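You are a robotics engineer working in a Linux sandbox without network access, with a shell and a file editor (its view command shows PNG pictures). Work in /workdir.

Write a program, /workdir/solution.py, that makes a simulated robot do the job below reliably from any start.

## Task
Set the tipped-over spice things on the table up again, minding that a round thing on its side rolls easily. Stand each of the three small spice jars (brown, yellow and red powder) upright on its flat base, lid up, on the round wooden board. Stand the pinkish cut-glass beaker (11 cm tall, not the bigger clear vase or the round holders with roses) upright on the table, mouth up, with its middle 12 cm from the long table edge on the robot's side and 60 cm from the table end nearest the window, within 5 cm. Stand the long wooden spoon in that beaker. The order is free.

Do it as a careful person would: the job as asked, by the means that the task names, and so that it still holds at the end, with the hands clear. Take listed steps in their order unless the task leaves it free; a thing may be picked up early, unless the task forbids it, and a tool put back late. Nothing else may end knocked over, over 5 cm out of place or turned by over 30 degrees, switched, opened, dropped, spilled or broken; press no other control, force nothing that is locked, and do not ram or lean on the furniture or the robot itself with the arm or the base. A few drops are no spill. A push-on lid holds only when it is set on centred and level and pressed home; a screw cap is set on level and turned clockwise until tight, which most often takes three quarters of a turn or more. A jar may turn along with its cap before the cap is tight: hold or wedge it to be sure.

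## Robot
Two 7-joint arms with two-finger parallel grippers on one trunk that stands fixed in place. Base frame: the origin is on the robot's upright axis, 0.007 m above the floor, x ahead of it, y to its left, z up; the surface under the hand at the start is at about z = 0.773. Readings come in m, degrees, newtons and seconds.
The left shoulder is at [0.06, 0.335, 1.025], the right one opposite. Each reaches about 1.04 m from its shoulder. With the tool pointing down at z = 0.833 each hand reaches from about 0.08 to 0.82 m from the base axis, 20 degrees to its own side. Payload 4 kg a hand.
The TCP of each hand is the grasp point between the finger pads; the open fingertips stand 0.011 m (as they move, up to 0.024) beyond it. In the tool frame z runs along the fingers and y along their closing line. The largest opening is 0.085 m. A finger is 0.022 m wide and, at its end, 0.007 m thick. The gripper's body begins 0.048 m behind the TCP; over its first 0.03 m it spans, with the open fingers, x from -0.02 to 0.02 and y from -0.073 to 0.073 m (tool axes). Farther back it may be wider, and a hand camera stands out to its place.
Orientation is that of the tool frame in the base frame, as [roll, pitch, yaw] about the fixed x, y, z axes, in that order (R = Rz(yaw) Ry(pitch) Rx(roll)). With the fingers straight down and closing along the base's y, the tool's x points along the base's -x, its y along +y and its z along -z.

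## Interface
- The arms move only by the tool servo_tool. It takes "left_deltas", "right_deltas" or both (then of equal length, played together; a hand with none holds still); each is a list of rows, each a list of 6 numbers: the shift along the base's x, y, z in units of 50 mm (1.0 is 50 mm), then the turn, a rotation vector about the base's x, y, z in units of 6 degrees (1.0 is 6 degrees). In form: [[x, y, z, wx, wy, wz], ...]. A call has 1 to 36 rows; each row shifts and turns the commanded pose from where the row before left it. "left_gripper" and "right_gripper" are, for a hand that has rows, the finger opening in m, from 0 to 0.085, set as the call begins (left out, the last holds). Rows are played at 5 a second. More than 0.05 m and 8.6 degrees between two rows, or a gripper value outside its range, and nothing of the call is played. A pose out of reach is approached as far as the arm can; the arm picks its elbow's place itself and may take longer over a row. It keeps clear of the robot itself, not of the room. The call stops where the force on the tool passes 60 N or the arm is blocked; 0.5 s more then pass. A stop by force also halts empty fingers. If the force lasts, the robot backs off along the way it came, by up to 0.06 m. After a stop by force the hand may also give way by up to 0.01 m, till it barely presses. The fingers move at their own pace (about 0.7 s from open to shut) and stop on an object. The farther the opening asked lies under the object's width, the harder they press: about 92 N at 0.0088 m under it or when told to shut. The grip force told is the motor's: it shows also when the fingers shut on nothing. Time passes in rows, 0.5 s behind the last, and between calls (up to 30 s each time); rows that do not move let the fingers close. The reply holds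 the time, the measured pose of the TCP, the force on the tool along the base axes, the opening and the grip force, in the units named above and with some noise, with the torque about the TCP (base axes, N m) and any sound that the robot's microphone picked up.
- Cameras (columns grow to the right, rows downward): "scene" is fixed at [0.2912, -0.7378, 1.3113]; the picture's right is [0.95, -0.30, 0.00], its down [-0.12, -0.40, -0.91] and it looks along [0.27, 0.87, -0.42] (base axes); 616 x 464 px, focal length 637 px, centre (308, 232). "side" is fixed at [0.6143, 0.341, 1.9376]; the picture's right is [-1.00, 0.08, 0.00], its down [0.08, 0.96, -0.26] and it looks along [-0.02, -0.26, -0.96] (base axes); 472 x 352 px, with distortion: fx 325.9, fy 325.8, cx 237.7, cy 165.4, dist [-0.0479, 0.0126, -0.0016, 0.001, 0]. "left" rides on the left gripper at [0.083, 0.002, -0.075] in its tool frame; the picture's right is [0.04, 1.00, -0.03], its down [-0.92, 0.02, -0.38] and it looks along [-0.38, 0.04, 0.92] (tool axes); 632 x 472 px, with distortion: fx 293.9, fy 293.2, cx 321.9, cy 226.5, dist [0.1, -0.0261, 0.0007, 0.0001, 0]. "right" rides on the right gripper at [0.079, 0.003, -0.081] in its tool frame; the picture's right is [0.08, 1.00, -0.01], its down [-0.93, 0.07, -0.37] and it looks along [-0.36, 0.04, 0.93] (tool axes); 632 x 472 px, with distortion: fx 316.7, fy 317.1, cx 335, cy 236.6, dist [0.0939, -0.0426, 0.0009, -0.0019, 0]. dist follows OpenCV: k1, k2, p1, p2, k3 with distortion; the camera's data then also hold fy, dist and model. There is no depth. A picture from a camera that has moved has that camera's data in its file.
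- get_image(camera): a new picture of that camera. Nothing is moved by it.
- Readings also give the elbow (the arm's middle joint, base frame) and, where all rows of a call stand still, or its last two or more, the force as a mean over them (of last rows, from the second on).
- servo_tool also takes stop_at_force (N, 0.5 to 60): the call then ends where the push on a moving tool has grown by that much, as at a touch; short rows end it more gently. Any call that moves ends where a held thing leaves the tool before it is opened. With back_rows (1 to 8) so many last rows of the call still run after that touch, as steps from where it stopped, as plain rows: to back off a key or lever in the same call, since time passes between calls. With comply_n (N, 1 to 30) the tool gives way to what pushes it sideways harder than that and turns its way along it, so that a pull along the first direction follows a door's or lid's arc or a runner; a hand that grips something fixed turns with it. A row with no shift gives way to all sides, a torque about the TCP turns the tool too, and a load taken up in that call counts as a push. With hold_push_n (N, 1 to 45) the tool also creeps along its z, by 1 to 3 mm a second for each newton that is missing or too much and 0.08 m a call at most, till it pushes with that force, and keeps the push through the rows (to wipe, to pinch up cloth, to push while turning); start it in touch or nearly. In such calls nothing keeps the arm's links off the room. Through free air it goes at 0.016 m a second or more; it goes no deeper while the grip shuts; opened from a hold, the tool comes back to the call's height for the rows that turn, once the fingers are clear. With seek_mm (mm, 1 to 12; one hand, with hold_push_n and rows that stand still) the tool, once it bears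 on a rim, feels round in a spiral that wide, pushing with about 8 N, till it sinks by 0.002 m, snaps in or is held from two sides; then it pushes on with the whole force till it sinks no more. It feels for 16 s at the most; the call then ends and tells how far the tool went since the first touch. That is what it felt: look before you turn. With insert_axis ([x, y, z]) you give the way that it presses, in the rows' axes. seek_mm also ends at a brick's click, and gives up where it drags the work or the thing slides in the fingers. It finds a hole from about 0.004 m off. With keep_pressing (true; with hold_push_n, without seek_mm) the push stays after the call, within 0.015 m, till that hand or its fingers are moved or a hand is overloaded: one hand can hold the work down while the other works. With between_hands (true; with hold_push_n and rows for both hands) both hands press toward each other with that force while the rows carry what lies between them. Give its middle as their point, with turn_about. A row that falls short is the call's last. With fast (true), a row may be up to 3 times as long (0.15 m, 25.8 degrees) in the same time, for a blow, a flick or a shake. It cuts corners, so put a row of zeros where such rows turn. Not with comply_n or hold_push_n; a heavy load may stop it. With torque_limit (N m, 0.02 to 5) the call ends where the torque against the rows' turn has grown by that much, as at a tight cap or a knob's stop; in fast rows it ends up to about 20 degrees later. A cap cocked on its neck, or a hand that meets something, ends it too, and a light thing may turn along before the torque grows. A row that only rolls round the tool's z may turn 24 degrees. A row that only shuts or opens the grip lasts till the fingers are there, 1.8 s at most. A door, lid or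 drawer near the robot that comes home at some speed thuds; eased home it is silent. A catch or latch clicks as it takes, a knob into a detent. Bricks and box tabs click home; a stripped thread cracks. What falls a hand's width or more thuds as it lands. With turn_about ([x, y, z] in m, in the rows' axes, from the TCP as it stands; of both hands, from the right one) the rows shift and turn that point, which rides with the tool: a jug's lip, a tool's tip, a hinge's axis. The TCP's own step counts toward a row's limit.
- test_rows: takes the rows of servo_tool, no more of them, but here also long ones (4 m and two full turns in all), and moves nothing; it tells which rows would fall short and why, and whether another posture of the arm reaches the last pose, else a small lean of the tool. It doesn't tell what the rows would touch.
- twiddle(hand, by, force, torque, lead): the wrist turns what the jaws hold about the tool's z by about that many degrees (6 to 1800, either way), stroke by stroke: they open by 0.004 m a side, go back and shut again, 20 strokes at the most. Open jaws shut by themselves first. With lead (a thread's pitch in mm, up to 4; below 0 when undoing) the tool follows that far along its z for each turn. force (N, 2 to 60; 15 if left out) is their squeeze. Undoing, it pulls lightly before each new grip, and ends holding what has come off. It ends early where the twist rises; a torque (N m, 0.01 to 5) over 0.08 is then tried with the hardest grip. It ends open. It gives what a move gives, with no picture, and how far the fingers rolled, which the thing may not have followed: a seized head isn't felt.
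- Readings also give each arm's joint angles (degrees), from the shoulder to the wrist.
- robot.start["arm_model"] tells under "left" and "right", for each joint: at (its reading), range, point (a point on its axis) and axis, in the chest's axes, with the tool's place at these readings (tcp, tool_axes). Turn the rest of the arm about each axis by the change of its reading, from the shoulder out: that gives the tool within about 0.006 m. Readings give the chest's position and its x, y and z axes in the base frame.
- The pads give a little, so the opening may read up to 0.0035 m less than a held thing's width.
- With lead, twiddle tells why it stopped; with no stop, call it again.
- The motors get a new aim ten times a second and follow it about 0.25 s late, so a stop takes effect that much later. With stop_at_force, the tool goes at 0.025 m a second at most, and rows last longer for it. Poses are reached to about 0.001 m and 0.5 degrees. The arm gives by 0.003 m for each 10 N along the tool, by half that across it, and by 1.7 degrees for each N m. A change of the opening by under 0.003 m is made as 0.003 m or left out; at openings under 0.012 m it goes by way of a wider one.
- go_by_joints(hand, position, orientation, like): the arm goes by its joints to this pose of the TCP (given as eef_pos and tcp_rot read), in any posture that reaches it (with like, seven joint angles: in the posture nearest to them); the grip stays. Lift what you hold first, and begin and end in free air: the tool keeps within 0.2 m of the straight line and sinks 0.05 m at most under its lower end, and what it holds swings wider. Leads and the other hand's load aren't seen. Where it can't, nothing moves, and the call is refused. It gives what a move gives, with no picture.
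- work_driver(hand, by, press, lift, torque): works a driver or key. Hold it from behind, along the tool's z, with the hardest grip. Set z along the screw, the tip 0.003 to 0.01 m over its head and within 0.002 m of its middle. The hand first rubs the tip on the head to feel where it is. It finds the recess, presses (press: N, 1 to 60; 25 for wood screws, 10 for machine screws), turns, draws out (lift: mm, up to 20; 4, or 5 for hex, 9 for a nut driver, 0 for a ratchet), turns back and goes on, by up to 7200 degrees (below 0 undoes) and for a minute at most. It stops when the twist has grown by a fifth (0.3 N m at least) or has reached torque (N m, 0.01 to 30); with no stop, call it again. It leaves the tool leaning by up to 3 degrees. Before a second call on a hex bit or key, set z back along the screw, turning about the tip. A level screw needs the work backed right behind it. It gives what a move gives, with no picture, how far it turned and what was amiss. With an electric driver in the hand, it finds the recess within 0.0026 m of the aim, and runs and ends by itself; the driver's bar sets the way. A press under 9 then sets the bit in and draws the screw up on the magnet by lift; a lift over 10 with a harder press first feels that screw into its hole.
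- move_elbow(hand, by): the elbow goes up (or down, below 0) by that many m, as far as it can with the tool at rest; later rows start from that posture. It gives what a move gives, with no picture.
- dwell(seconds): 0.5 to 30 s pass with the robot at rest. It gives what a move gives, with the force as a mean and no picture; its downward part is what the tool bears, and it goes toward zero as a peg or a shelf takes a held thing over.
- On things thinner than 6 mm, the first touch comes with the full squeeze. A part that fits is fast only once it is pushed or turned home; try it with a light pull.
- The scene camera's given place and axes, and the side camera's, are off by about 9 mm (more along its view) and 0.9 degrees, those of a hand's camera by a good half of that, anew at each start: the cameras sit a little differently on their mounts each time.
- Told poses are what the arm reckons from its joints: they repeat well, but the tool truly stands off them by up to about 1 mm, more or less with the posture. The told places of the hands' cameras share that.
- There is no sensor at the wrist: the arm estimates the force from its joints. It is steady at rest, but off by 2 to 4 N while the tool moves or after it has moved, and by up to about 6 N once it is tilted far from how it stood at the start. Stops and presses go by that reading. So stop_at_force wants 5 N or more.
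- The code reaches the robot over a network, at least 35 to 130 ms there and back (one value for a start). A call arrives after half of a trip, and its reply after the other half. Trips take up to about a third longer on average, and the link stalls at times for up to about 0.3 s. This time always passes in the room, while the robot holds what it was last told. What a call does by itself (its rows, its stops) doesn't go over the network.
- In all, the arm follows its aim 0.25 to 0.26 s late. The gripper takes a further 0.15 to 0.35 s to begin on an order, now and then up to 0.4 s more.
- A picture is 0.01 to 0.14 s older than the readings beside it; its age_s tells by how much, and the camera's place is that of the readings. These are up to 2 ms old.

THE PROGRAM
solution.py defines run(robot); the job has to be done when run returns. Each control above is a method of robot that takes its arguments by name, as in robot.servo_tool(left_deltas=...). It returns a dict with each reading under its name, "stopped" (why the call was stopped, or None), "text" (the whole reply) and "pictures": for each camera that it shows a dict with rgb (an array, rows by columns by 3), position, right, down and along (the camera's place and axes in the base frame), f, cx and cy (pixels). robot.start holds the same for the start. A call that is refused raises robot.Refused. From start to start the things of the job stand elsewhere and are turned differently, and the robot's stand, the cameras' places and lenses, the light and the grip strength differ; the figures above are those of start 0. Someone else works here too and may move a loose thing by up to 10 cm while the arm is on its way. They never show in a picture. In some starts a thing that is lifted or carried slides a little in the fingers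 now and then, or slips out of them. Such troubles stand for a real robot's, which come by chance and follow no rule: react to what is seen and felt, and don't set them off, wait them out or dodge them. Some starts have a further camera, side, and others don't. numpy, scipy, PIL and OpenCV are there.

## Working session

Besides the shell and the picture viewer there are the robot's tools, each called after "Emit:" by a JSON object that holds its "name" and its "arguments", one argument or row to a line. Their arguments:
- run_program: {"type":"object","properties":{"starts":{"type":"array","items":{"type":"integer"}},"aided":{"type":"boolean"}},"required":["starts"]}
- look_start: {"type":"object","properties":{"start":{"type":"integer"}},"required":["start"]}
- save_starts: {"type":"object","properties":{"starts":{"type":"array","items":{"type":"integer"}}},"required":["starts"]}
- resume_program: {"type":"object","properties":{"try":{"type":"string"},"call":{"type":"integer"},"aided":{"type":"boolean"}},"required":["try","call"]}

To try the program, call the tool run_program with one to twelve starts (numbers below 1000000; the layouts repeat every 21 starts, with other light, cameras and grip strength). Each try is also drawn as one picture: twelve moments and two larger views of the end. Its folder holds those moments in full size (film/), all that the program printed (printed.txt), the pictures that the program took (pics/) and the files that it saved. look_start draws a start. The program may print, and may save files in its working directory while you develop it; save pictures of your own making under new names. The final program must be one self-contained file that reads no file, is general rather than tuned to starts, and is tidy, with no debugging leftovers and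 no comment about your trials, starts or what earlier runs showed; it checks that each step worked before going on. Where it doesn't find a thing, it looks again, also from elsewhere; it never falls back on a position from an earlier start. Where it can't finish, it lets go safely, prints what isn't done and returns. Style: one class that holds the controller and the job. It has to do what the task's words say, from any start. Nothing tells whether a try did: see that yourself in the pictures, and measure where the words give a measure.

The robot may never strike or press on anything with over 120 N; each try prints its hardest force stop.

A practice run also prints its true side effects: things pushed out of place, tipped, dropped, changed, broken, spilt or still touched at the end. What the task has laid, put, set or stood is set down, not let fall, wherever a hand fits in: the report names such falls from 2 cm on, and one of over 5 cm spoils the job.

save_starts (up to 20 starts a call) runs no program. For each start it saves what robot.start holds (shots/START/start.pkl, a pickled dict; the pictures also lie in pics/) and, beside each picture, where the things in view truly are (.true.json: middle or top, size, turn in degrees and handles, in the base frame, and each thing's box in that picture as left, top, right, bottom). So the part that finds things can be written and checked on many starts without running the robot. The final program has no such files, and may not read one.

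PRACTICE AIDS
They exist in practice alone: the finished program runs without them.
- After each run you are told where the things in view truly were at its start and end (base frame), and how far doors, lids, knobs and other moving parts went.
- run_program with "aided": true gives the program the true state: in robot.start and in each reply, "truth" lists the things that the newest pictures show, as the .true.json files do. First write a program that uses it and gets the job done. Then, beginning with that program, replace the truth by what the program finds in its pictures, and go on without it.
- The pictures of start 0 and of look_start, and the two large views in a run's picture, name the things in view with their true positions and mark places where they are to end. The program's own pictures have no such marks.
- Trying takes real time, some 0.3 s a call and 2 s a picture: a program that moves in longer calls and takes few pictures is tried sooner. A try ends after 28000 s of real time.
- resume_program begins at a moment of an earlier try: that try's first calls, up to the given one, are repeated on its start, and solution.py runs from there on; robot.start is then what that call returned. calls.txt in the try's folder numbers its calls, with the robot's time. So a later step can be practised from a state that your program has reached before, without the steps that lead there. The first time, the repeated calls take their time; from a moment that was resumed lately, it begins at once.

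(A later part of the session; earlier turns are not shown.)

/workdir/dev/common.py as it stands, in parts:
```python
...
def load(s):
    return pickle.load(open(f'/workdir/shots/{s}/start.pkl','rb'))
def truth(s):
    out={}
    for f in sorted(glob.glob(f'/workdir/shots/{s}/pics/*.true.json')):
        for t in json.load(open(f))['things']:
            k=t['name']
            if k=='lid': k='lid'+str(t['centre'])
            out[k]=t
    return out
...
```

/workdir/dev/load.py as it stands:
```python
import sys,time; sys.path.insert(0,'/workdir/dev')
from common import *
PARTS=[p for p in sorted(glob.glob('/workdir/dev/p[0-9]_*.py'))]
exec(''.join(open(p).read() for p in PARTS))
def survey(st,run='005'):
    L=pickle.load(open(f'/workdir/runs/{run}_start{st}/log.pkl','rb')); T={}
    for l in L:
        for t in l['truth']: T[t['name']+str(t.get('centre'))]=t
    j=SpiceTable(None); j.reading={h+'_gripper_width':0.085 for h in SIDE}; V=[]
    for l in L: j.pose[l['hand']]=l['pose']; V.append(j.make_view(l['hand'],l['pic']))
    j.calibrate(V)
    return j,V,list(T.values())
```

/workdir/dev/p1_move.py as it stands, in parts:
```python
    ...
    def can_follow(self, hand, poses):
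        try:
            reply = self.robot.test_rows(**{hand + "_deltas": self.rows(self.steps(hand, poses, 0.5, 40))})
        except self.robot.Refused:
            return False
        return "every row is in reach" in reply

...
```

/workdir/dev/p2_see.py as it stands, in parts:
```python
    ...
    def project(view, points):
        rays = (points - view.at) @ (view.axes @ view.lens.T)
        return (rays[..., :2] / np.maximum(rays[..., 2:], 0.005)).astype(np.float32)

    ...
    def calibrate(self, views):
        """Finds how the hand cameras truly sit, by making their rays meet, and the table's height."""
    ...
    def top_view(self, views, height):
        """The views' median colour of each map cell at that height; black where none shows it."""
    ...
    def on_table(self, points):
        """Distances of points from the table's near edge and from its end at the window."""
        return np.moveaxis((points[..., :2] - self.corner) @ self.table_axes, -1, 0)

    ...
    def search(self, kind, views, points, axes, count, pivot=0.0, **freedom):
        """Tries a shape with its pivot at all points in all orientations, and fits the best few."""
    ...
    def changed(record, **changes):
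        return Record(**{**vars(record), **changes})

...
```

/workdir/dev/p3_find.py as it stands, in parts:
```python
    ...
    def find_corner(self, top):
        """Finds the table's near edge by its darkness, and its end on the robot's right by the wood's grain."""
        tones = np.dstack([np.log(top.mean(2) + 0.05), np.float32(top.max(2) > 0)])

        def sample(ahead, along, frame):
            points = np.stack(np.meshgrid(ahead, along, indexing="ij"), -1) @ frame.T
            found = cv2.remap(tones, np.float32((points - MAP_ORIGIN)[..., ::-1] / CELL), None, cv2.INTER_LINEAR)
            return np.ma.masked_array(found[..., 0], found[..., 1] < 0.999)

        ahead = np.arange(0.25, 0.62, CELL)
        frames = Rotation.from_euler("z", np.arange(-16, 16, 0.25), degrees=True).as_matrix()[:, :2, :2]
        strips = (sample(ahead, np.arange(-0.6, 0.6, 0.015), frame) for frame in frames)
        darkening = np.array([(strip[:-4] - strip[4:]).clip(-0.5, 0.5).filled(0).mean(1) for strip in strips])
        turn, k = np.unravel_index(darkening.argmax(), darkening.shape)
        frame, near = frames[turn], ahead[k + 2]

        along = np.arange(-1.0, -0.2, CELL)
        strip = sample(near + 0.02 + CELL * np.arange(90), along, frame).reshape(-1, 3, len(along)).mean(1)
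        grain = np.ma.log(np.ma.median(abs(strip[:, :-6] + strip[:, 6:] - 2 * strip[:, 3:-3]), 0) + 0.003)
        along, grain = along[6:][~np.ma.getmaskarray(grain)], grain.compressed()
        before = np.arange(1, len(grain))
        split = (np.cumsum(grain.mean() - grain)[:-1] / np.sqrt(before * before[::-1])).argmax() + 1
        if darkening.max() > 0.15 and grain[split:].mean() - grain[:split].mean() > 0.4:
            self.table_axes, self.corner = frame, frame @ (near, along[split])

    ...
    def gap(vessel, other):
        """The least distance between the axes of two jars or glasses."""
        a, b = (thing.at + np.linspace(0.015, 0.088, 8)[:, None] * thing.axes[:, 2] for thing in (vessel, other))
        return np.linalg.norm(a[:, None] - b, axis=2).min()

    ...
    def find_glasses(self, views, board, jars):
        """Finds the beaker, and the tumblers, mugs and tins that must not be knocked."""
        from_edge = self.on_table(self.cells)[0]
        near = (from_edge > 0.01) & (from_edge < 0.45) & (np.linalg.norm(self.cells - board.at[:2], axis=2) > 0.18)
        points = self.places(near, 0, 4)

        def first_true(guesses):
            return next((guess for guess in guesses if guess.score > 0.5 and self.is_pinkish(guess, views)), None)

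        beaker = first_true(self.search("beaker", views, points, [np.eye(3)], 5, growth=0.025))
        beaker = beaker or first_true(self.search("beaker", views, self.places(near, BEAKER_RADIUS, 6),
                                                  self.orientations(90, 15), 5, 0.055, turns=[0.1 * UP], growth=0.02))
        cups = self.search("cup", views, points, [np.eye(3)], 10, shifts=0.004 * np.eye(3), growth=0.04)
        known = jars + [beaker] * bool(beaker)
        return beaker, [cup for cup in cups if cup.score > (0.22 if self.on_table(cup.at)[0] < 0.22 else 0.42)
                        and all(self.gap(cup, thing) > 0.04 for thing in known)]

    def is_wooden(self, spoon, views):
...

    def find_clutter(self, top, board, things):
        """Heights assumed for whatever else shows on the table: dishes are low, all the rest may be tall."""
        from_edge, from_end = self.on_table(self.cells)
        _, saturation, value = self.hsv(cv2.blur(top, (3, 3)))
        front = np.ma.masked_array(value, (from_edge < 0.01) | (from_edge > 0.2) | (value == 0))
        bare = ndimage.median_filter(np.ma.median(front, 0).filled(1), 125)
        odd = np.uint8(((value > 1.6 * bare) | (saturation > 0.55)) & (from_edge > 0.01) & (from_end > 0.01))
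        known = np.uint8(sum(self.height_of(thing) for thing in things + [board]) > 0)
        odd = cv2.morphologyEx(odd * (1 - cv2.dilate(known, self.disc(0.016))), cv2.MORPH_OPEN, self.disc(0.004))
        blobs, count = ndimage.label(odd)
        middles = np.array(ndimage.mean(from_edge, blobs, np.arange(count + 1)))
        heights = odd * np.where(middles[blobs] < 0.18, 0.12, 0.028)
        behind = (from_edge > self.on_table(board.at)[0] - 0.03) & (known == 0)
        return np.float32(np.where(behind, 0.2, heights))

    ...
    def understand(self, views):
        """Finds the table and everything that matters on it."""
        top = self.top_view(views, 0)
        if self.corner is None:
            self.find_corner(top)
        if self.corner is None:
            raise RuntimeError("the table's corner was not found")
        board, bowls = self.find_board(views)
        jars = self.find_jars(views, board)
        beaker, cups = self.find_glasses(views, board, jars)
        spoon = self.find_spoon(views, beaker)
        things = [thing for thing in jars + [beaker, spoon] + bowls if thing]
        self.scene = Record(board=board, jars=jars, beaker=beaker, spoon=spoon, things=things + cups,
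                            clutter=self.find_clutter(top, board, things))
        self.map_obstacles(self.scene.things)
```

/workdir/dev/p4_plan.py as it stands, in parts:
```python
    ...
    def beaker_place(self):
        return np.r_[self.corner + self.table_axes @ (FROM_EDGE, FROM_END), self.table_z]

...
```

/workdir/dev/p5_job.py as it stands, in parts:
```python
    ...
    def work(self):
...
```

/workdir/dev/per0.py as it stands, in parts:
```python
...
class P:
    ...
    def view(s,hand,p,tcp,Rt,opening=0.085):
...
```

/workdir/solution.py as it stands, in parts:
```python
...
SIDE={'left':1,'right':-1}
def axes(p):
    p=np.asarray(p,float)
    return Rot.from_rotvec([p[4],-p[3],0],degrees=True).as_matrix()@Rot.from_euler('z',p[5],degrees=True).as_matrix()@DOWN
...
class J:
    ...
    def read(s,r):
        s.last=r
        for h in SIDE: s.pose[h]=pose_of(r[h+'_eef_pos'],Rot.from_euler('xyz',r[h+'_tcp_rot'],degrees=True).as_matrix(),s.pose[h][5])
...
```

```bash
        """Goes before the thing, looks at it once more, and grips it."""
        hand, grasp = plan.hand, plan.grasp
        self.move({hand: self.overhead(self.pose[hand], self.backed(plan.take, STAND_OFF))},
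                  **{hand + "_gripper": grasp.opening})
        thing = self.refit(plan.thing, self.look([hand]), grasp.at[2])
        take = self.pose_of(thing.at + thing.axes @ grasp.at, thing.axes @ grasp.axes, plan.take[5])
        self.move({hand: [self.backed(take, 0.07), take]}, stop_at_force=TOUCH + 2)
        self.set_fingers(hand, grasp.shut)
        if not self.holds(hand):
            raise RuntimeError(f"the fingers missed the {thing.kind}")

    def in_hand(self, plan, views):
        """How the thing sits in the fingers, where it may have slid along the pads or turned between them."""
        pose = self.pose[plan.hand]
        axes = self.axes_of(pose) @ plan.grasp.axes.T
        held = self.changed(plan.thing, at=pose[:3] - axes @ plan.grasp.at, axes=axes)
        x, y, z = axes.T
        seen = self.fit(held, views, (0.002 * x, 0.001 * y, 0.005 * z), (0.05 * y,), pivot=plan.grasp.at[2])
        return seen if seen.score > 0.4 else held

    def put_down(self, plan):
        """Carries the held thing to its goal and lowers it until it bears."""
        hand, goal = plan.hand, plan.goal
        ways = self.carrying_ways(plan, self.pose[hand])
        way = next((way for way in ways[:8] if self.can_follow(hand, [*way[::4], plan.put])), ways[0])
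        self.move({hand: way}, shift=0.015)
        for _ in range(3):
            views = self.look()
            held = self.in_hand(plan, views)
            if goal.kind == "spoon" and self.stands(goal):
                shift = self.refit(self.scene.beaker, views, 0).at - self.scene.beaker.at
                goal = self.changed(goal, at=plan.goal.at + shift)
            pose, turn = self.pose[hand], goal.axes @ held.axes.T
            put = self.pose_of(goal.at + turn @ (pose[:3] - held.at), turn @ self.axes_of(pose), pose[5])
            over = put + RISE * (way[-1, 2] - plan.put[2])
            self.move({hand: [over]}, shift=0.01)
            self.drive({hand: [put + 0.005 * RISE, put - 0.015 * RISE]}, shift=(0.02, 0.0012), stop_at_force=TOUCH)
            if not self.holds(hand):
                raise RuntimeError(f"the {goal.kind} slipped out")
            if self.pose[hand][2] < put[2] + 0.014:
                return goal
            self.move({hand: [over]}, shift=0.01)
        raise RuntimeError(f"the {goal.kind} met something on its way down")

    def let_go(self, plan):
        """Opens the fingers and draws them back along their length."""
        self.set_fingers(plan.hand, plan.grasp.opening)
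        self.drive({plan.hand: [self.backed(self.pose[plan.hand], STAND_OFF)]}, shift=0.012)

    def carry_out(self, plan):
        """Moves one thing. If that fails with the thing in the hand, it is put back where it was."""
        thing = plan.thing
        try:
            self.take(plan)
            thing = self.put_down(plan)
        except RuntimeError:
            self.read(self.robot.dwell(seconds=1.0), {})
            if self.holds(plan.hand):
                self.put_down(self.changed(plan, goal=plan.thing, put=plan.take))
            raise
        finally:
            self.map_obstacles([other for other in self.scene.things if other is not plan.found] + [thing])
            self.let_go(plan)

    # ------------------------------------------------------------------ the job

    def on_board(self, jar):
        board = self.scene.board
        return (self.stands(jar) and jar.at[2] > self.table_z + BOARD_HEIGHT / 2
                and np.linalg.norm((jar.at - board.at)[:2]) < BOARD_RADIUS * board.size - 0.03)

    def take_stock(self):
        """Gives the jars still to move, whether the beaker is at its place, and in words what is not done."""
        jars, beaker, spoon = self.scene.jars, self.scene.beaker, self.scene.spoon
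        astray = [jar for jar in jars if not self.on_board(jar)]
        placed = beaker and self.stands(beaker) and np.linalg.norm(beaker.at - self.beaker_place()) < WELL_PLACED
        missing = 3 - len(jars) + len(astray)
        checks = ((missing == 0, f"{missing} of the jars not standing on the board"),
                  (placed, "the beaker not standing at its place"),
                  (spoon and self.stands(spoon), "the spoon not standing in the beaker"))
        return astray, placed, [words for done, words in checks if not done]

    def work(self):
        start = self.robot.start
        self.read(start, {hand: self.mirrored(hand, np.array([[0, 0, 0, 0, 0, -start[hand + "_joint angles"][6]]]))
                          for hand in SIDE})
        first_views = [self.make_view(hand, start["pictures"][hand]) for hand in SIDE if hand in start["pictures"]]
        undone = ["nothing was moved"]
        for rounds_left in reversed(range(MOST_ROUNDS)):
            try:
                for hand in SIDE:
                    self.rest(hand)
                views = self.tour()
                if self.corner is None:
                    self.calibrate(first_views + views)
                self.understand(views)
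                jars, beaker_placed, undone = self.take_stock()
                if not undone or not rounds_left:
                    break
                self.carry_out(self.choose(jars, beaker_placed))
                self.doubt = 0
            except (RuntimeError, self.robot.Refused) as trouble:
                print(f"Looking again, since {trouble}.")
                self.doubt += 1
        print("Not done: " + "; ".join(undone) + "." if undone else "All done.")


def run(robot):
    SpiceTable(robot).work()
EOF
python - <<'EOF'
p='/workdir/dev/p2_see.py'; s=open(p).read()
s=s.replace('''    def look(self):
        """Takes a picture with each hand's camera."""
        return [self.make_view(hand, self.robot.get_image(camera=hand)["pictures"][hand]) for hand in SIDE]''','''    def look(self, hands=tuple(SIDE)):
        """Takes a picture with each of these hands' cameras."""
        return [self.make_view(hand, self.robot.get_image(camera=hand)["pictures"][hand]) for hand in hands]''')
open(p,'w').write(s)
EOF
cat > dev/t4.py <<'EOF'
exec(open('/workdir/dev/load.py').read())
np.set_printoptions(precision=3,suppress=True,linewidth=200)
ims=[]
for st in sys.argv[1:]:
    j,V,T=survey(st); t0=time.time(); j.understand(V[2:]); t1=time.time()
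    tb=[t for t in T if 'strip' in t['name']][0]
    s=j.scene
    print('==',st,j.on_table(np.array(tb['top'])),[(t.kind,round(t.score,2)) for t in s.things],round(t1-t0,1))
    top=np.uint8(255*np.clip(j.top_view(V[2:],0),0,1)**0.7)[...,::-1]
    r=j.relief[0]; im=top.copy()
    for lv,c in ((0.005,(0,255,0)),(0.05,(0,0,255))):
        cs,_=cv2.findContours(np.uint8(r>lv),cv2.RETR_LIST,cv2.CHAIN_APPROX_NONE); cv2.drawContours(im,cs,-1,c,1)
    ims.append(im[20:380,80:][::-1,::-1])
    j.can_follow=lambda *a:True
    for h in SIDE: j.pose[h]=j.mirrored(h,STATIONS[0])
    for k in range(7):
        jars,placed,und=j.take_stock()
        if not und: break
        t0=time.time(); p=j.choose(jars,placed); w=j.carrying_ways(p,p.take)[0]
        print(p.thing.kind,p.hand,round(p.cost,1),p.grasp.opening,p.take,p.put,'zmax',round(w[:,2].max()-p.put[2],3),round(time.time()-t0,1))
        new=p.goal
        s.things=[new if t is p.found else t for t in s.things]; s.jars=[new if t is p.found else t for t in s.jars]
        if p.found is s.beaker: s.beaker=new
        if p.found is s.spoon: s.spoon=new
while len(ims)%2: ims.append(ims[0]*0)
cv2.imwrite('/workdir/dev/m.png',np.vstack([np.hstack(ims[i:i+2]) for i in range(0,len(ims),2)]))
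EOF
python dev/t4.py 0 5 11 15 17 19
```

```text
== 0 [0.127 0.752] [('jar', np.float64(0.85)), ('jar', np.float64(0.85)), ('jar', np.float64(0.85)), ('beaker', np.float64(0.64)), ('spoon', np.float64(0.95)), ('bowl', np.float64(0.67)), ('cup', np.float64(0.51)), ('cup', np.float64(0.49)), ('cup', np.float64(0.46)), ('cup', np.float64(0.42)), ('cup', np.float64(0.39)), ('cup', np.float64(0.22))] 3.8
jar left 1.1 0.066 [  0.678   0.044   0.863  11.647 -43.467 -75.   ] [ 0.736  0.062  0.862 45.    -0.     0.   ] zmax 0.019 1.9
jar left 4.1 0.066 [  0.554   0.139   0.8    33.7    -9.45  -15.664] [  0.737   0.126   0.862  27.5   -47.631 120.   ] zmax 0.021 1.4
beaker right 4.2 0.085 [ 0.654 -0.228  0.873 25.    -0.    -0.   ] [ 0.52   0.08   0.873  0.    25.    90.   ] zmax 0.019 0.8
jar right 2.5 0.066 [ 0.614 -0.124  0.799 34.405 29.005 40.133] [   0.747   -0.029    0.862   31.82    31.82  -135.   ] zmax 0.02 0.7
beaker right 0.0 0.085 [  0.52    0.08    0.873  -6.47   24.148 -75.   ] [  0.504  -0.125   0.873 -12.5    21.651 -60.   ] zmax 0.016 0.3
spoon left 0.2 0.036 [  0.478   0.426   0.798  -7.749   1.99  -14.402] [  0.504  -0.14    0.951  -0.    -69.    -90.   ] zmax 0.124 0.3
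== 5 [0.13  0.751] [('jar', np.float64(0.93)), ('jar', np.float64(0.89)), ('jar', np.float64(0.88)), ('beaker', np.float64(0.73)), ('spoon', np.float64(1.05)), ('bowl', np.float64(0.64)), ('cup', np.float64(0.81)), ('cup', np.float64(0.56)), ('cup', np.float64(0.51)), ('cup', np.float64(0.51)), ('cup', np.float64(0.33)), ('cup', np.float64(0.3)), ('cup', np.float64(0.22))] 4.9
jar left 2.7 0.066 [   0.601    0.018    0.802   33.504   10.122 -163.19 ] [ 0.791  0.097  0.864 55.    -0.    -0.   ] zmax 0.02 1.3
jar left 6.5 0.054 [  0.615   0.213   0.802  33.504 -10.125 -16.815] [  0.833   0.175   0.864  47.631 -27.5   150.   ] zmax 0.02 1.1
beaker right 4.8 0.085 [ 0.716 -0.193  0.877 25.    -0.     0.   ] [  0.64   -0.25    0.877  12.5   -21.651 -60.   ] zmax 0.018 0.7
jar right 4.3 0.066 [   0.665   -0.111    0.802   11.028   10.168 -137.323] [ 0.81   0.008  0.864 64.952 37.5   30.   ] zmax 0.02 0.6
beaker right 0.1 0.085 [  0.64   -0.25    0.877  17.678 -17.678 -45.   ] [ 0.565 -0.095  0.877 25.    -0.     0.   ] zmax 0.017 0.3
spoon left 0.0 0.036 [  0.547   0.229   0.801  -5.129   6.14  -50.125] [  0.571  -0.111   0.959  23.599 -64.839 -70.   ] zmax 0.124 0.3
== 11 [0.128 0.749] [('jar', np.float64(0.85)), ('jar', np.float64(0.72)), ('jar', np.float64(0.72)), ('beaker', np.float64(0.63)), ('spoon', np.float64(1.06)), ('bowl', np.float64(0.66))] 3.8
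jar left 1.6 0.066 [  0.683   0.041   0.856  11.647 -43.467 -75.   ] [  0.742  -0.038   0.879  43.467 -11.647 -15.   ] zmax 0.019 2.1
jar right 2.6 0.066 [  0.583  -0.086   0.817  34.899  -2.655 175.649] [ 0.738 -0.136  0.879 47.631 27.5   30.   ] zmax 0.021 1.2
beaker right 3.6 0.085 [  0.616  -0.302   0.889   6.47  -24.148 -75.   ] [  0.43   -0.37    0.889  -0.    -25.    -90.   ] zmax 0.016 0.8
jar right 11.9 0.054 [ 0.617 -0.224  0.817 21.141 13.344 32.26 ] [  0.81    0.037   0.879  62.785 -16.823 165.   ] zmax 0.071 0.7
beaker right 0.1 0.085 [  0.43   -0.37    0.889   6.47  -24.148 105.   ] [  0.486  -0.195   0.889  17.678 -17.678 135.   ] zmax 0.016 0.3
spoon left 0.8 0.036 [  0.634   0.092   0.814  -0.     -0.    -92.625] [  0.486  -0.212   0.968  -0.    -77.    -90.   ] zmax 0.121 0.3
== 15 [0.129 0.748] [('jar', np.float64(0.88)), ('jar', np.float64(0.85)), ('jar', np.float64(0.85)), ('beaker', np.float64(0.65)), ('spoon', np.float64(0.97)), ('bowl', np.float64(0.6)), ('cup', np.float64(0.54)), ('cup', np.float64(0.53)), ('cup', np.float64(0.43))] 3.4
jar left 2.6 0.066 [   0.571    0.099    0.809   34.588    5.356 -171.198] [  0.778   0.153   0.871  53.126 -14.235 -15.   ] zmax 0.021 1.2
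jar left 3.4 0.066 [  0.601   0.259   0.809  32.536 -12.901 -21.629] [  0.816   0.221   0.871  38.891 -38.891 135.   ] zmax 0.021 0.9
jar right 4.5 0.066 [   0.618   -0.098    0.809   25.649   23.814 -137.125] [ 0.803  0.049  0.871 38.891 38.891 45.   ] zmax 0.021 0.5
beaker right 0.0 0.085 [ 0.727 -0.146  0.884 25.    -0.    -0.   ] [ 0.569 -0.053  0.884 25.    -0.     0.   ] zmax 0.016 0.3
spoon left 0.3 0.036 [  0.519   0.185   0.808   7.878  -1.391 -10.014] [  0.572  -0.069   0.967  11.982 -67.952 100.   ] zmax 0.122 0.3
== 17 [0.128 0.75 ] [('jar', np.float64(0.86)), ('jar', np.float64(0.81)), ('jar', np.float64(0.78)), ('beaker', np.float64(0.65)), ('spoon', np.float64(0.97)), ('bowl', np.float64(0.63)), ('cup', np.float64(0.45)), ('cup', np.float64(0.44)), ('cup', np.float64(0.35)), ('cup', np.float64(0.33)), ('cup', np.float64(0.29)), ('cup', np.float64(0.25))] 4.1
jar left 3.0 0.066 [   0.537    0.024    0.805   34.497    5.912 -170.276] [  0.748   0.018   0.867  53.126 -14.235 -15.   ] zmax 0.021 1.3
jar left 4.6 0.054 [  0.53    0.111   0.805  33.945  -8.528 -14.103] [  0.788   0.083   0.867  27.5   -47.631 120.   ] zmax 0.021 1.1
beaker right 3.6 0.085 [ 0.649 -0.261  0.879 17.678 17.678 45.   ] [ 0.52  -0.34   0.879  0.    25.    90.   ] zmax 0.017 0.7
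jar right 8.4 0.054 [ 0.617 -0.163  0.804 36.752 25.966 35.242] [   0.759   -0.081    0.867   31.82    31.82  -135.   ] zmax 0.02 0.5
beaker right 0.2 0.085 [  0.52   -0.34    0.879  -0.    -25.     90.   ] [  0.509  -0.158   0.879  21.651 -12.5   150.   ] zmax 0.018 0.3
spoon left 0.2 0.036 [ 0.467  0.401  0.803  7.994 -0.317 -2.269] [  0.509  -0.174   0.963  -0.    -69.     90.   ] zmax 0.126 0.3
== 19 [0.128 0.752] [('jar', np.float64(0.87)), ('jar', np.float64(0.86)), ('jar', np.float64(0.86)), ('beaker', np.float64(0.68)), ('spoon', np.float64(1.07)), ('bowl', np.float64(0.71)), ('cup', np.float64(0.5)), ('cup', np.float64(0.47)), ('cup', np.float64(0.32)), ('cup', np.float64(0.22))] 4.8
jar left 1.6 0.066 [  0.679   0.088   0.837  11.647 -43.467 -75.   ] [  0.766   0.047   0.861  31.82  -31.82  -45.   ] zmax 0.016 2.6
jar left 2.4 0.066 [  0.656  -0.042   0.837  14.235 -53.126 -75.   ] [  0.729  -0.028   0.861  53.126 -14.235 -15.   ] zmax 0.018 1.5
jar right 2.2 0.066 [ 0.676 -0.131  0.837 45.    -0.    -0.   ] [ 0.754 -0.118  0.861 38.971 22.5   30.   ] zmax 0.016 0.7
beaker right 0.0 0.085 [  0.645  -0.285   0.877  17.678 -17.678 135.   ] [  0.493  -0.196   0.877  17.678 -17.678 135.   ] zmax 0.016 0.3
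spoon left 0.3 0.036 [  0.49    0.314   0.797   4.437  -6.657 -56.312] [  0.487  -0.213   0.961 -23.599 -64.839  70.   ] zmax 0.125 0.3
```

View /workdir/dev/m.png

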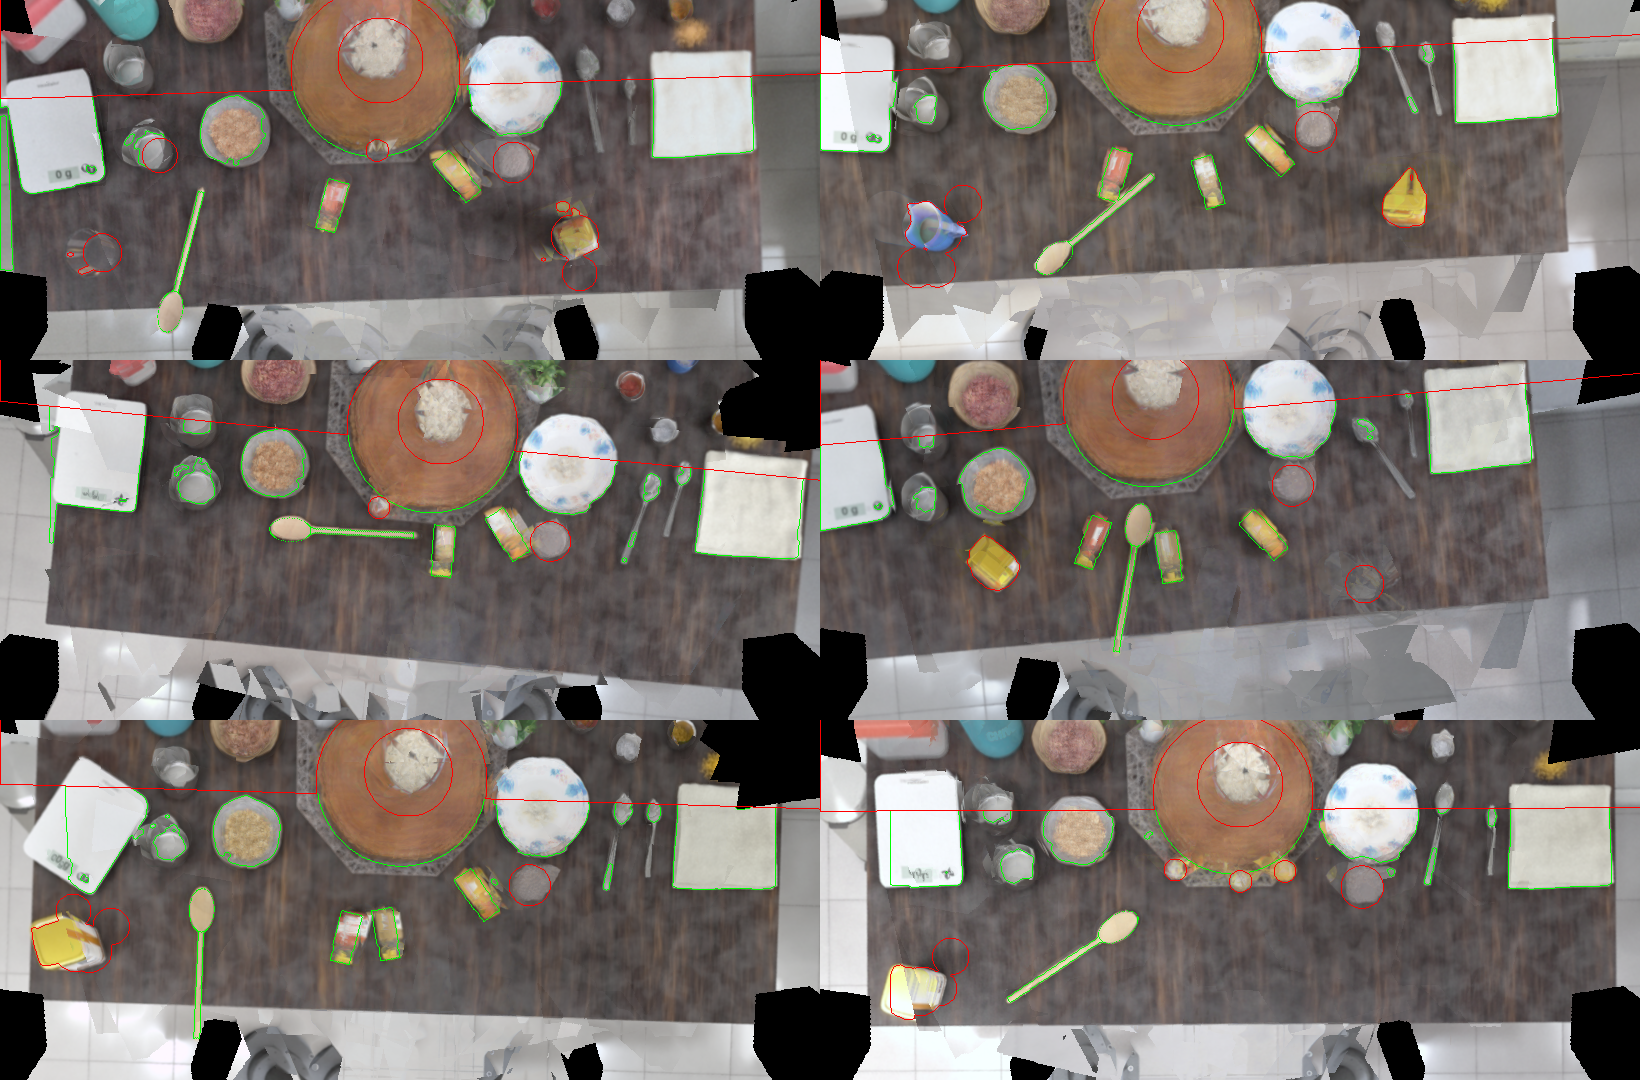

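```bash
cd /workdir && ls runs/005_start0 runs/005_start0/pics | head -40; df -h /workdir | tail -1; python - <<'EOF'
p='/workdir/dev/p3_find.py'; s=open(p).read()
s=s.replace('''        cups = self.search("cup", views, points, [np.eye(3)], 10, shifts=0.004 * np.eye(3), growth=0.04)
        known = jars + [beaker] * bool(beaker)
        return beaker, [cup for cup in cups if cup.score > (0.22 if self.on_table(cup.at)[0] < 0.22 else 0.42)
                        and all(self.gap(cup, thing) > 0.04 for thing in known)]
''','''        cups = []
        for cup in self.search("cup", views, points, [np.eye(3)], 14, shifts=0.004 * np.eye(3), growth=0.04):
            if (cup.score > (0.24 if self.on_table(cup.at)[0] < 0.22 else 0.42)
                    and all(self.gap(cup, thing) > 0.06 for thing in jars + [beaker] if thing)
                    and all(self.gap(cup, other) > 0.1 for other in cups)):
                cups.append(cup)
        return beaker, cups
''')
s=s.replace('''    def find_clutter(self, top, board, things):
        """Heights assumed for whatever else shows on the table: dishes are low, all the rest may be tall."""
        from_edge, from_end = self.on_table(self.cells)
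''','''    def without(self, view, things):
        """A view in which these things are masked."""
        hidden = np.zeros_like(view.free)
        for thing in things:
            skin = self.shapes[thing.kind].skin
            for part in (skin[skin[:, 2] < 0.11], skin[skin[:, 2] > 0.08]):
                pixels = self.project(view, thing.at + thing.size * part @ thing.axes.T)
                cv2.fillConvexPoly(hidden, cv2.convexHull(np.int32(pixels)), 1)
        return self.changed(view, free=view.free * (1 - cv2.dilate(hidden, np.ones((7, 7)))))

    def find_clutter(self, views, board, things):
        """Heights assumed for whatever else shows on the table: dishes are low, all the rest may be tall."""
        from_edge, from_end = self.on_table(self.cells)
        top = self.top_view([self.without(view, things) for view in views], 0)
''')
s=s.replace('''        top = self.top_view(views, 0)
        if self.corner is None:
            self.find_corner(top)
        if self.corner is None:
            raise RuntimeError("the table's corner was not found")
''','')
s=s.replace("self.find_clutter(top, board, things)","self.find_clutter(views, board, things)")
s=s.replace('''        if darkening.max() > 0.15 and grain[split:].mean() - grain[:split].mean() > 0.4:
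            self.table_axes, self.corner = frame, frame @ (near, along[split])''','''        if darkening.max() < 0.15 or grain[split:].mean() - grain[:split].mean() < 0.4:
            raise RuntimeError("the table's corner was not found")
        self.table_axes, self.corner = frame, frame @ (near, along[split])''')
s=s.replace("Finds the table and everything that matters on it.","Finds everything on the table that matters.")
open(p,'w').write(s)
p='/workdir/dev/p5_job.py'; s=open(p).read()
s=s.replace('''                    self.calibrate(first_views + views)
''','''                    self.calibrate(first_views + views)
                    self.find_corner(self.top_view(first_views + views, 0))
''')
open(p,'w').write(s)
p='/workdir/dev/load.py'; s=open(p).read()
s=s.replace("    j.calibrate(V)\n","    j.calibrate(V); j.find_corner(j.top_view(V,0))\n")
open(p,'w').write(s)
EOF
cat > dev/debug.py <<'EOF'


import pickle, traceback, time
np.set_printoptions(precision=3, suppress=True, linewidth=220)
def _log(*a):
    print(*[round(float(x), 4) if isinstance(x, (float, np.floating)) else x for x in a], file=open('dbg.txt', 'a'))
class _Spy:
    def __init__(s, robot):
        s.r = robot; s.start = robot.start; s.Refused = robot.Refused; s.n = 0; s.truth = {}; s.pics = 0; s.see(robot.start)
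    def see(s, r):
        for t in r.get('truth') or []:
            if 'centre' in t and t['name'] != 'lid': s.truth[t['name']] = t
    def __getattr__(s, name):
        def call(**kw):
            s.n += 1
            try: r = getattr(s.r, name)(**kw)
            except Exception as e:
                _log('  #', s.n, name, 'REFUSED', e); raise
            s.see(r)
            if name == 'get_image': s.pics += 1
            elif name == 'test_rows':
                if 'every row is in reach' not in r: _log('  #', s.n, 'test', r['text'][:260].replace('\n', ' '))
            else:
                hs = [h for h in SIDE if h + '_deltas' in kw or kw.get('hand') == h]
                odd = [(k, v) for k, v in r.items() if 'reach' in k or 'sound' in k or 'heard' in k]
                if len(hs) == 1 or r['stopped'] or odd:
                    _log('  #', s.n, name[:5], r['t'], *[f"{h[0]} n{len(kw.get(h + '_deltas', []))} {np.array(r[h + '_eef_pos'])} F{np.round(r[h + '_wrist_force'])} w{r[h + '_gripper_width']} g{r[h + '_grasp_force']} q{np.int32(r[h + '_joint angles'])} e{r[h + '_elbow'][2]:.2f}" for h in hs], r['stopped'] or '', odd or '')
            return r
        return call
class _Dev(SpiceTable):
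    shots = []; events = []
    def err(s, t):
        mid = t.at + t.axes[:, 2] * t.size * {'jar': 0.0515, 'beaker': 0.0555, 'spoon': 0.148}.get(t.kind, 0.05)
        c = [(np.linalg.norm(mid - v['centre']), k, np.int32(1000 * (mid - v['centre']))) for k, v in s.robot.truth.items() if t.kind in k or t.kind == 'cup']
        return f"{t.kind} {mid} ax{t.axes[:, 2].round(2)} sz{t.size:.2f} sc{t.score:.2f}" + (' ~%s %s' % min(c, key=lambda x: x[0])[1:] if c else '')
    def make_view(s, hand, picture):
        v = super().make_view(hand, picture); v.no = len(s.shots)
        s.shots.append(dict(hand=hand, pose=s.pose[hand].copy(), width=s.reading[hand + '_gripper_width'], call=s.robot.n, truth=dict(s.robot.truth),
                            pic={k: (cv2.imencode('.png', x)[1] if k == 'rgb' else x) for k, x in picture.items()}))
        return v
    def understand(s, views):
        s.events.append(('survey', [v.no for v in views]))
        super().understand(views)
        _log('SURVEY', views[0].no, 'table', s.table_z, 'place', s.beaker_place(), 'board', s.scene.board.at, s.scene.board.size, s.scene.board.score)
        for t in s.scene.things: _log('    ', s.err(t))
    def choose(s, *a):
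        p = super().choose(*a)
        _log('PLAN', p.thing.kind, p.hand, round(p.cost, 1), p.grasp.opening, p.take, p.put)
        return p
    def refit(s, thing, views, pivot):
        s.events.append(('refit', [v.no for v in views], thing))
        try: f = super().refit(thing, views, pivot)
        except RuntimeError:
            _log('REFIT failed', views[0].no, s.err(s.lastfit), 'was', s.err(thing)); raise
        _log('REFIT', views[0].no, s.err(f), 'moved', np.int32(1000 * (f.at - thing.at))); return f
    def fit(s, *a, **k):
        s.lastfit = super().fit(*a, **k); s.lastin = a[0]; return s.lastfit
    def in_hand(s, plan, views, *a):
        f = super().in_hand(plan, views, *a)
        s.events.append(('inhand', [v.no for v in views], s.changed(plan, relief=None)))
        _log('INHAND', views[0].no, s.err(s.lastfit), '| assumed', s.err(s.lastin)); return f
def run(robot):
    j = _Dev(_Spy(robot))
    try: j.work()
    finally:
        pickle.dump(dict(shots=j.shots, events=j.events, seat=j.seat, white=j.white, table_z=j.table_z, corner=j.corner, table_axes=j.table_axes), open('log.pkl', 'wb'))
EOF
cat > dev/build.sh <<'EOF'
cd /workdir; cat dev/p[0-9]_*.py > solution.py
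[ "$1" = final ] || cat dev/debug.py >> solution.py
python -c "import ast;ast.parse(open('/workdir/solution.py').read())" && wc -l solution.py
EOF
sh dev/build.sh; python dev/t4.py 0 5 11 17 | sed 's/np.float64//g'
```

```text
runs/005_start0:
calls.txt
dbg.txt
film
film.png
log.pkl
pics
printed.txt
solution.py

runs/005_start0/pics:
000_left.json
000_left.png
000_right.json
000_right.png
000_scene.json
000_scene.png
000_side.json
000_side.png
002_left.json
002_left.png
003_right.json
003_right.png
006_left.json
006_left.png
007_right.json
007_right.png
009_left.json
009_left.png
010_right.json
010_right.png
013_left.json
013_left.png
014_right.json
014_right.png
016_left.json
016_left.png
017_right.json
017_right.png
/dev/vda        252G  1.9G   80G   3% /
1084 solution.py
== 0 [0.129 0.751] [('jar', (0.85)), ('jar', (0.85)), ('jar', (0.85)), ('beaker', (0.64)), ('spoon', (0.95)), ('bowl', (0.67)), ('cup', (0.51)), ('cup', (0.42)), ('cup', (0.39))] 3.5
jar left 1.1 0.066 [  0.678   0.044   0.863  11.647 -43.467 -75.   ] [ 0.736  0.061  0.862 45.    -0.     0.   ] zmax 0.019 1.8
jar left 4.1 0.066 [  0.554   0.139   0.8    33.7    -9.45  -15.664] [  0.739   0.124   0.862  27.5   -47.631 120.   ] zmax 0.021 1.2
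beaker right 4.2 0.085 [ 0.654 -0.228  0.873 25.    -0.    -0.   ] [ 0.52   0.08   0.873  0.    25.    90.   ] zmax 0.019 0.7
jar right 2.5 0.066 [ 0.614 -0.124  0.799 34.405 29.005 40.133] [   0.748   -0.03     0.862   31.82    31.82  -135.   ] zmax 0.02 0.6
beaker right 0.0 0.085 [  0.52    0.08    0.873  -6.47   24.148 -75.   ] [  0.503  -0.125   0.873 -12.5    21.651 -60.   ] zmax 0.016 0.3
spoon left 0.2 0.036 [  0.479   0.426   0.798  -7.747   1.994 -14.434] [  0.503  -0.14    0.952  -0.    -69.    -90.   ] zmax 0.124 0.3
== 5 [0.13  0.751] [('jar', (0.93)), ('jar', (0.89)), ('jar', (0.88)), ('beaker', (0.73)), ('spoon', (1.05)), ('bowl', (0.64)), ('cup', (0.81)), ('cup', (0.51))] 4.4
jar left 2.7 0.066 [   0.601    0.018    0.802   33.504   10.122 -163.19 ] [ 0.791  0.097  0.864 55.    -0.    -0.   ] zmax 0.02 1.1
jar left 6.5 0.054 [  0.615   0.213   0.802  33.504 -10.125 -16.815] [  0.833   0.175   0.864  47.631 -27.5   150.   ] zmax 0.02 0.9
beaker right 4.7 0.085 [ 0.716 -0.193  0.877 25.    -0.     0.   ] [  0.64   -0.25    0.877  12.5   -21.651 -60.   ] zmax 0.018 0.6
jar right 4.3 0.066 [   0.665   -0.111    0.802   11.028   10.168 -137.323] [ 0.81   0.008  0.864 64.952 37.5   30.   ] zmax 0.02 0.5
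beaker right 0.1 0.085 [  0.64   -0.25    0.877  17.678 -17.678 -45.   ] [ 0.565 -0.095  0.877 25.    -0.     0.   ] zmax 0.017 0.3
spoon left 0.0 0.036 [  0.547   0.229   0.801  -5.135   6.135 -50.073] [  0.571  -0.11    0.959  23.599 -64.839 -70.   ] zmax 0.124 0.2
== 11 [0.13  0.751] [('jar', (0.85)), ('jar', (0.72)), ('jar', (0.72)), ('beaker', (0.63)), ('spoon', (1.06)), ('bowl', (0.66))] 3.5
jar left 1.6 0.066 [  0.683   0.041   0.856  11.647 -43.467 -75.   ] [  0.742  -0.038   0.879  43.467 -11.647 -15.   ] zmax 0.019 1.9
jar right 2.6 0.066 [  0.583  -0.086   0.817  34.899  -2.655 175.649] [ 0.739 -0.137  0.879 47.631 27.5   30.   ] zmax 0.021 1.0
beaker right 3.6 0.085 [  0.616  -0.302   0.889   6.47  -24.148 -75.   ] [  0.43   -0.37    0.889  -0.    -25.    -90.   ] zmax 0.016 0.7
jar right 11.9 0.054 [ 0.617 -0.224  0.817 21.141 13.344 32.26 ] [  0.81    0.037   0.879  62.785 -16.823 165.   ] zmax 0.071 0.6
beaker right 0.1 0.085 [  0.43   -0.37    0.889   6.47  -24.148 105.   ] [  0.484  -0.197   0.889  17.678 -17.678 135.   ] zmax 0.016 0.3
spoon left 0.8 0.036 [  0.634   0.092   0.814  -0.     -0.    -92.607] [  0.484  -0.213   0.968  -0.    -77.    -90.   ] zmax 0.118 0.3
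== 17 [0.128 0.75 ] [('jar', (0.86)), ('jar', (0.81)), ('jar', (0.78)), ('beaker', (0.65)), ('spoon', (0.97)), ('bowl', (0.63)), ('cup', (0.45))] 3.8
jar left 3.0 0.066 [   0.537    0.024    0.805   34.497    5.912 -170.276] [  0.748   0.018   0.867  53.126 -14.235 -15.   ] zmax 0.021 1.3
jar left 4.6 0.054 [  0.53    0.111   0.805  33.945  -8.528 -14.103] [  0.788   0.083   0.867  27.5   -47.631 120.   ] zmax 0.021 1.1
beaker right 3.7 0.085 [ 0.649 -0.261  0.879 17.678 17.678 45.   ] [  0.52   -0.34    0.879  12.5   -21.651 -60.   ] zmax 0.02 0.7
jar right 3.0 0.066 [ 0.617 -0.163  0.805 28.585 20.196 35.242] [   0.759   -0.082    0.867   38.891   38.891 -135.   ] zmax 0.021 0.5
beaker right 0.2 0.085 [  0.52   -0.34    0.879  -0.    -25.     90.   ] [  0.509  -0.158   0.879  21.651 -12.5   150.   ] zmax 0.018 0.3
spoon left 0.2 0.036 [ 0.467  0.401  0.803  7.994 -0.313 -2.24 ] [  0.509  -0.174   0.963  -0.    -69.     90.   ] zmax 0.126 0.3
```

Emit:
{"name": "run_program", "arguments": {
  "starts": [0,15],
  "aided": true
}}

```text
start 0: the program ran to its end; ended at 404 s after 224 calls; force stops 0; side effects: none; picture: runs/006_start0/film.png
truly, at the start (base frame, m): cumin jar middle [0.677, 0.045, 0.847], turned -87.0 degrees; round wooden board middle [0.836, 0.054, 0.786], turned -88.0 degrees; turmeric jar middle [0.626, -0.112, 0.795], turned -50.0 degrees; paprika jar middle [0.568, 0.135, 0.795], turned -106.0 degrees; cut glass beaker middle [0.652, -0.226, 0.827], turned -84.0 degrees; table front strip top [0.506, 0.027, 0.773], turned -88.0 degrees; wooden spoon middle [0.458, 0.433, 0.781], turned 166.0 degrees; lid middle [0.525, 0.147, 0.795], turned -106.0 degrees; lid middle [0.677, 0.045, 0.891], turned -87.0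 degrees; lid middle [0.503, -0.35, 0.88], turned 113.0 degrees
truly, at the end (base frame, m): cumin jar middle [0.73, 0.062, 0.847], turned -14.0 degrees; round wooden board middle [0.836, 0.054, 0.786], turned -88.0 degrees; turmeric jar middle [0.751, -0.024, 0.847], turned 86.0 degrees; paprika jar middle [0.771, 0.126, 0.847], turned -59.0 degrees; cut glass beaker middle [0.504, -0.125, 0.827], turned 37.0 degrees; table front strip top [0.506, 0.027, 0.773], turned -88.0 degrees; wooden spoon middle [0.503, -0.164, 0.914], turned 88.0 degrees; lid middle [0.503, -0.35, 0.88], turned 113.0 degrees; masala tin middle [0.503, -0.35, 0.829], turned 113.0 degrees; tumbler middle [0.472, 0.595, 0.82], turned -51.0 degrees; steel snack bowl middle [0.671, 0.491, 0.795], turned -126.0 degrees; kitchen scale tare button middle [0.632, 0.611, 0.792], slid to -0.0 (shut 0.0, open 0.002); saucer of chana dal middle [0.706, 0.327, 0.784], turned -61.0 degrees
truly, parts that move: kitchen scale tare button slides from 0 (shut) to 2 (open) mm: -0 at the start, -0 to -0 on the way, -0 at the end
All done.

start 15: the program ran to its end; ended at 436 s after 235 calls; force stops 0; side effects: none; picture: runs/006_start15/film.png
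truly, at the start (base frame, m): cumin jar middle [0.588, 0.102, 0.803], turned -81.0 degrees; round wooden board middle [0.893, 0.141, 0.794], turned -85.0 degrees; turmeric jar middle [0.631, -0.087, 0.803], turned -47.0 degrees; paprika jar middle [0.616, 0.253, 0.803], turned -112.0 degrees; cut glass beaker middle [0.727, -0.146, 0.837], turned -68.0 degrees; table front strip top [0.565, 0.096, 0.782], turned -85.0 degrees; wooden spoon middle [0.541, 0.181, 0.79], turned -10.0 degrees; tumbler middle [0.531, -0.289, 0.831], turned -41.0 degrees; lid middle [0.544, 0.095, 0.802], turned -81.0 degrees; lid middle [0.598, -0.117, 0.802], turned -47.0 degrees; lid middle [0.575, 0.269, 0.803], turned -112.0 degrees; lid middle [0.553, 0.456, 0.889], turned 111.0 degrees; masala tin middle [0.553, 0.456, 0.838], turned 111.0 degrees
truly, at the end (base frame, m): cumin jar middle [0.778, 0.152, 0.856], turned 75.0 degrees; round wooden board middle [0.893, 0.141, 0.794], turned -85.0 degrees; turmeric jar middle [0.8, 0.207, 0.856], turned 105.0 degrees; paprika jar middle [0.814, 0.062, 0.856], turned 146.0 degrees; cut glass beaker middle [0.573, -0.054, 0.837], turned 22.0 degrees; table front strip top [0.565, 0.096, 0.782], turned -85.0 degrees; wooden spoon middle [0.579, -0.094, 0.926], turned 99.0 degrees; lid middle [0.553, 0.456, 0.889], turned 111.0 degrees; masala tin middle [0.553, 0.456, 0.838], turned 111.0 degrees; tumbler middle [0.531, -0.289, 0.831], turned -41.0 degrees; saucer of chana dal middle [0.72, 0.439, 0.793], turned -28.0 degrees; steel snack bowl middle [0.686, 0.577, 0.803], turned -130.0 degrees
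truly, parts that move: kitchen scale tare button slides from 0 (shut) to 2 (open) mm: -0 at the start, -0 to -0 on the way, -0 at the end
All done.
```

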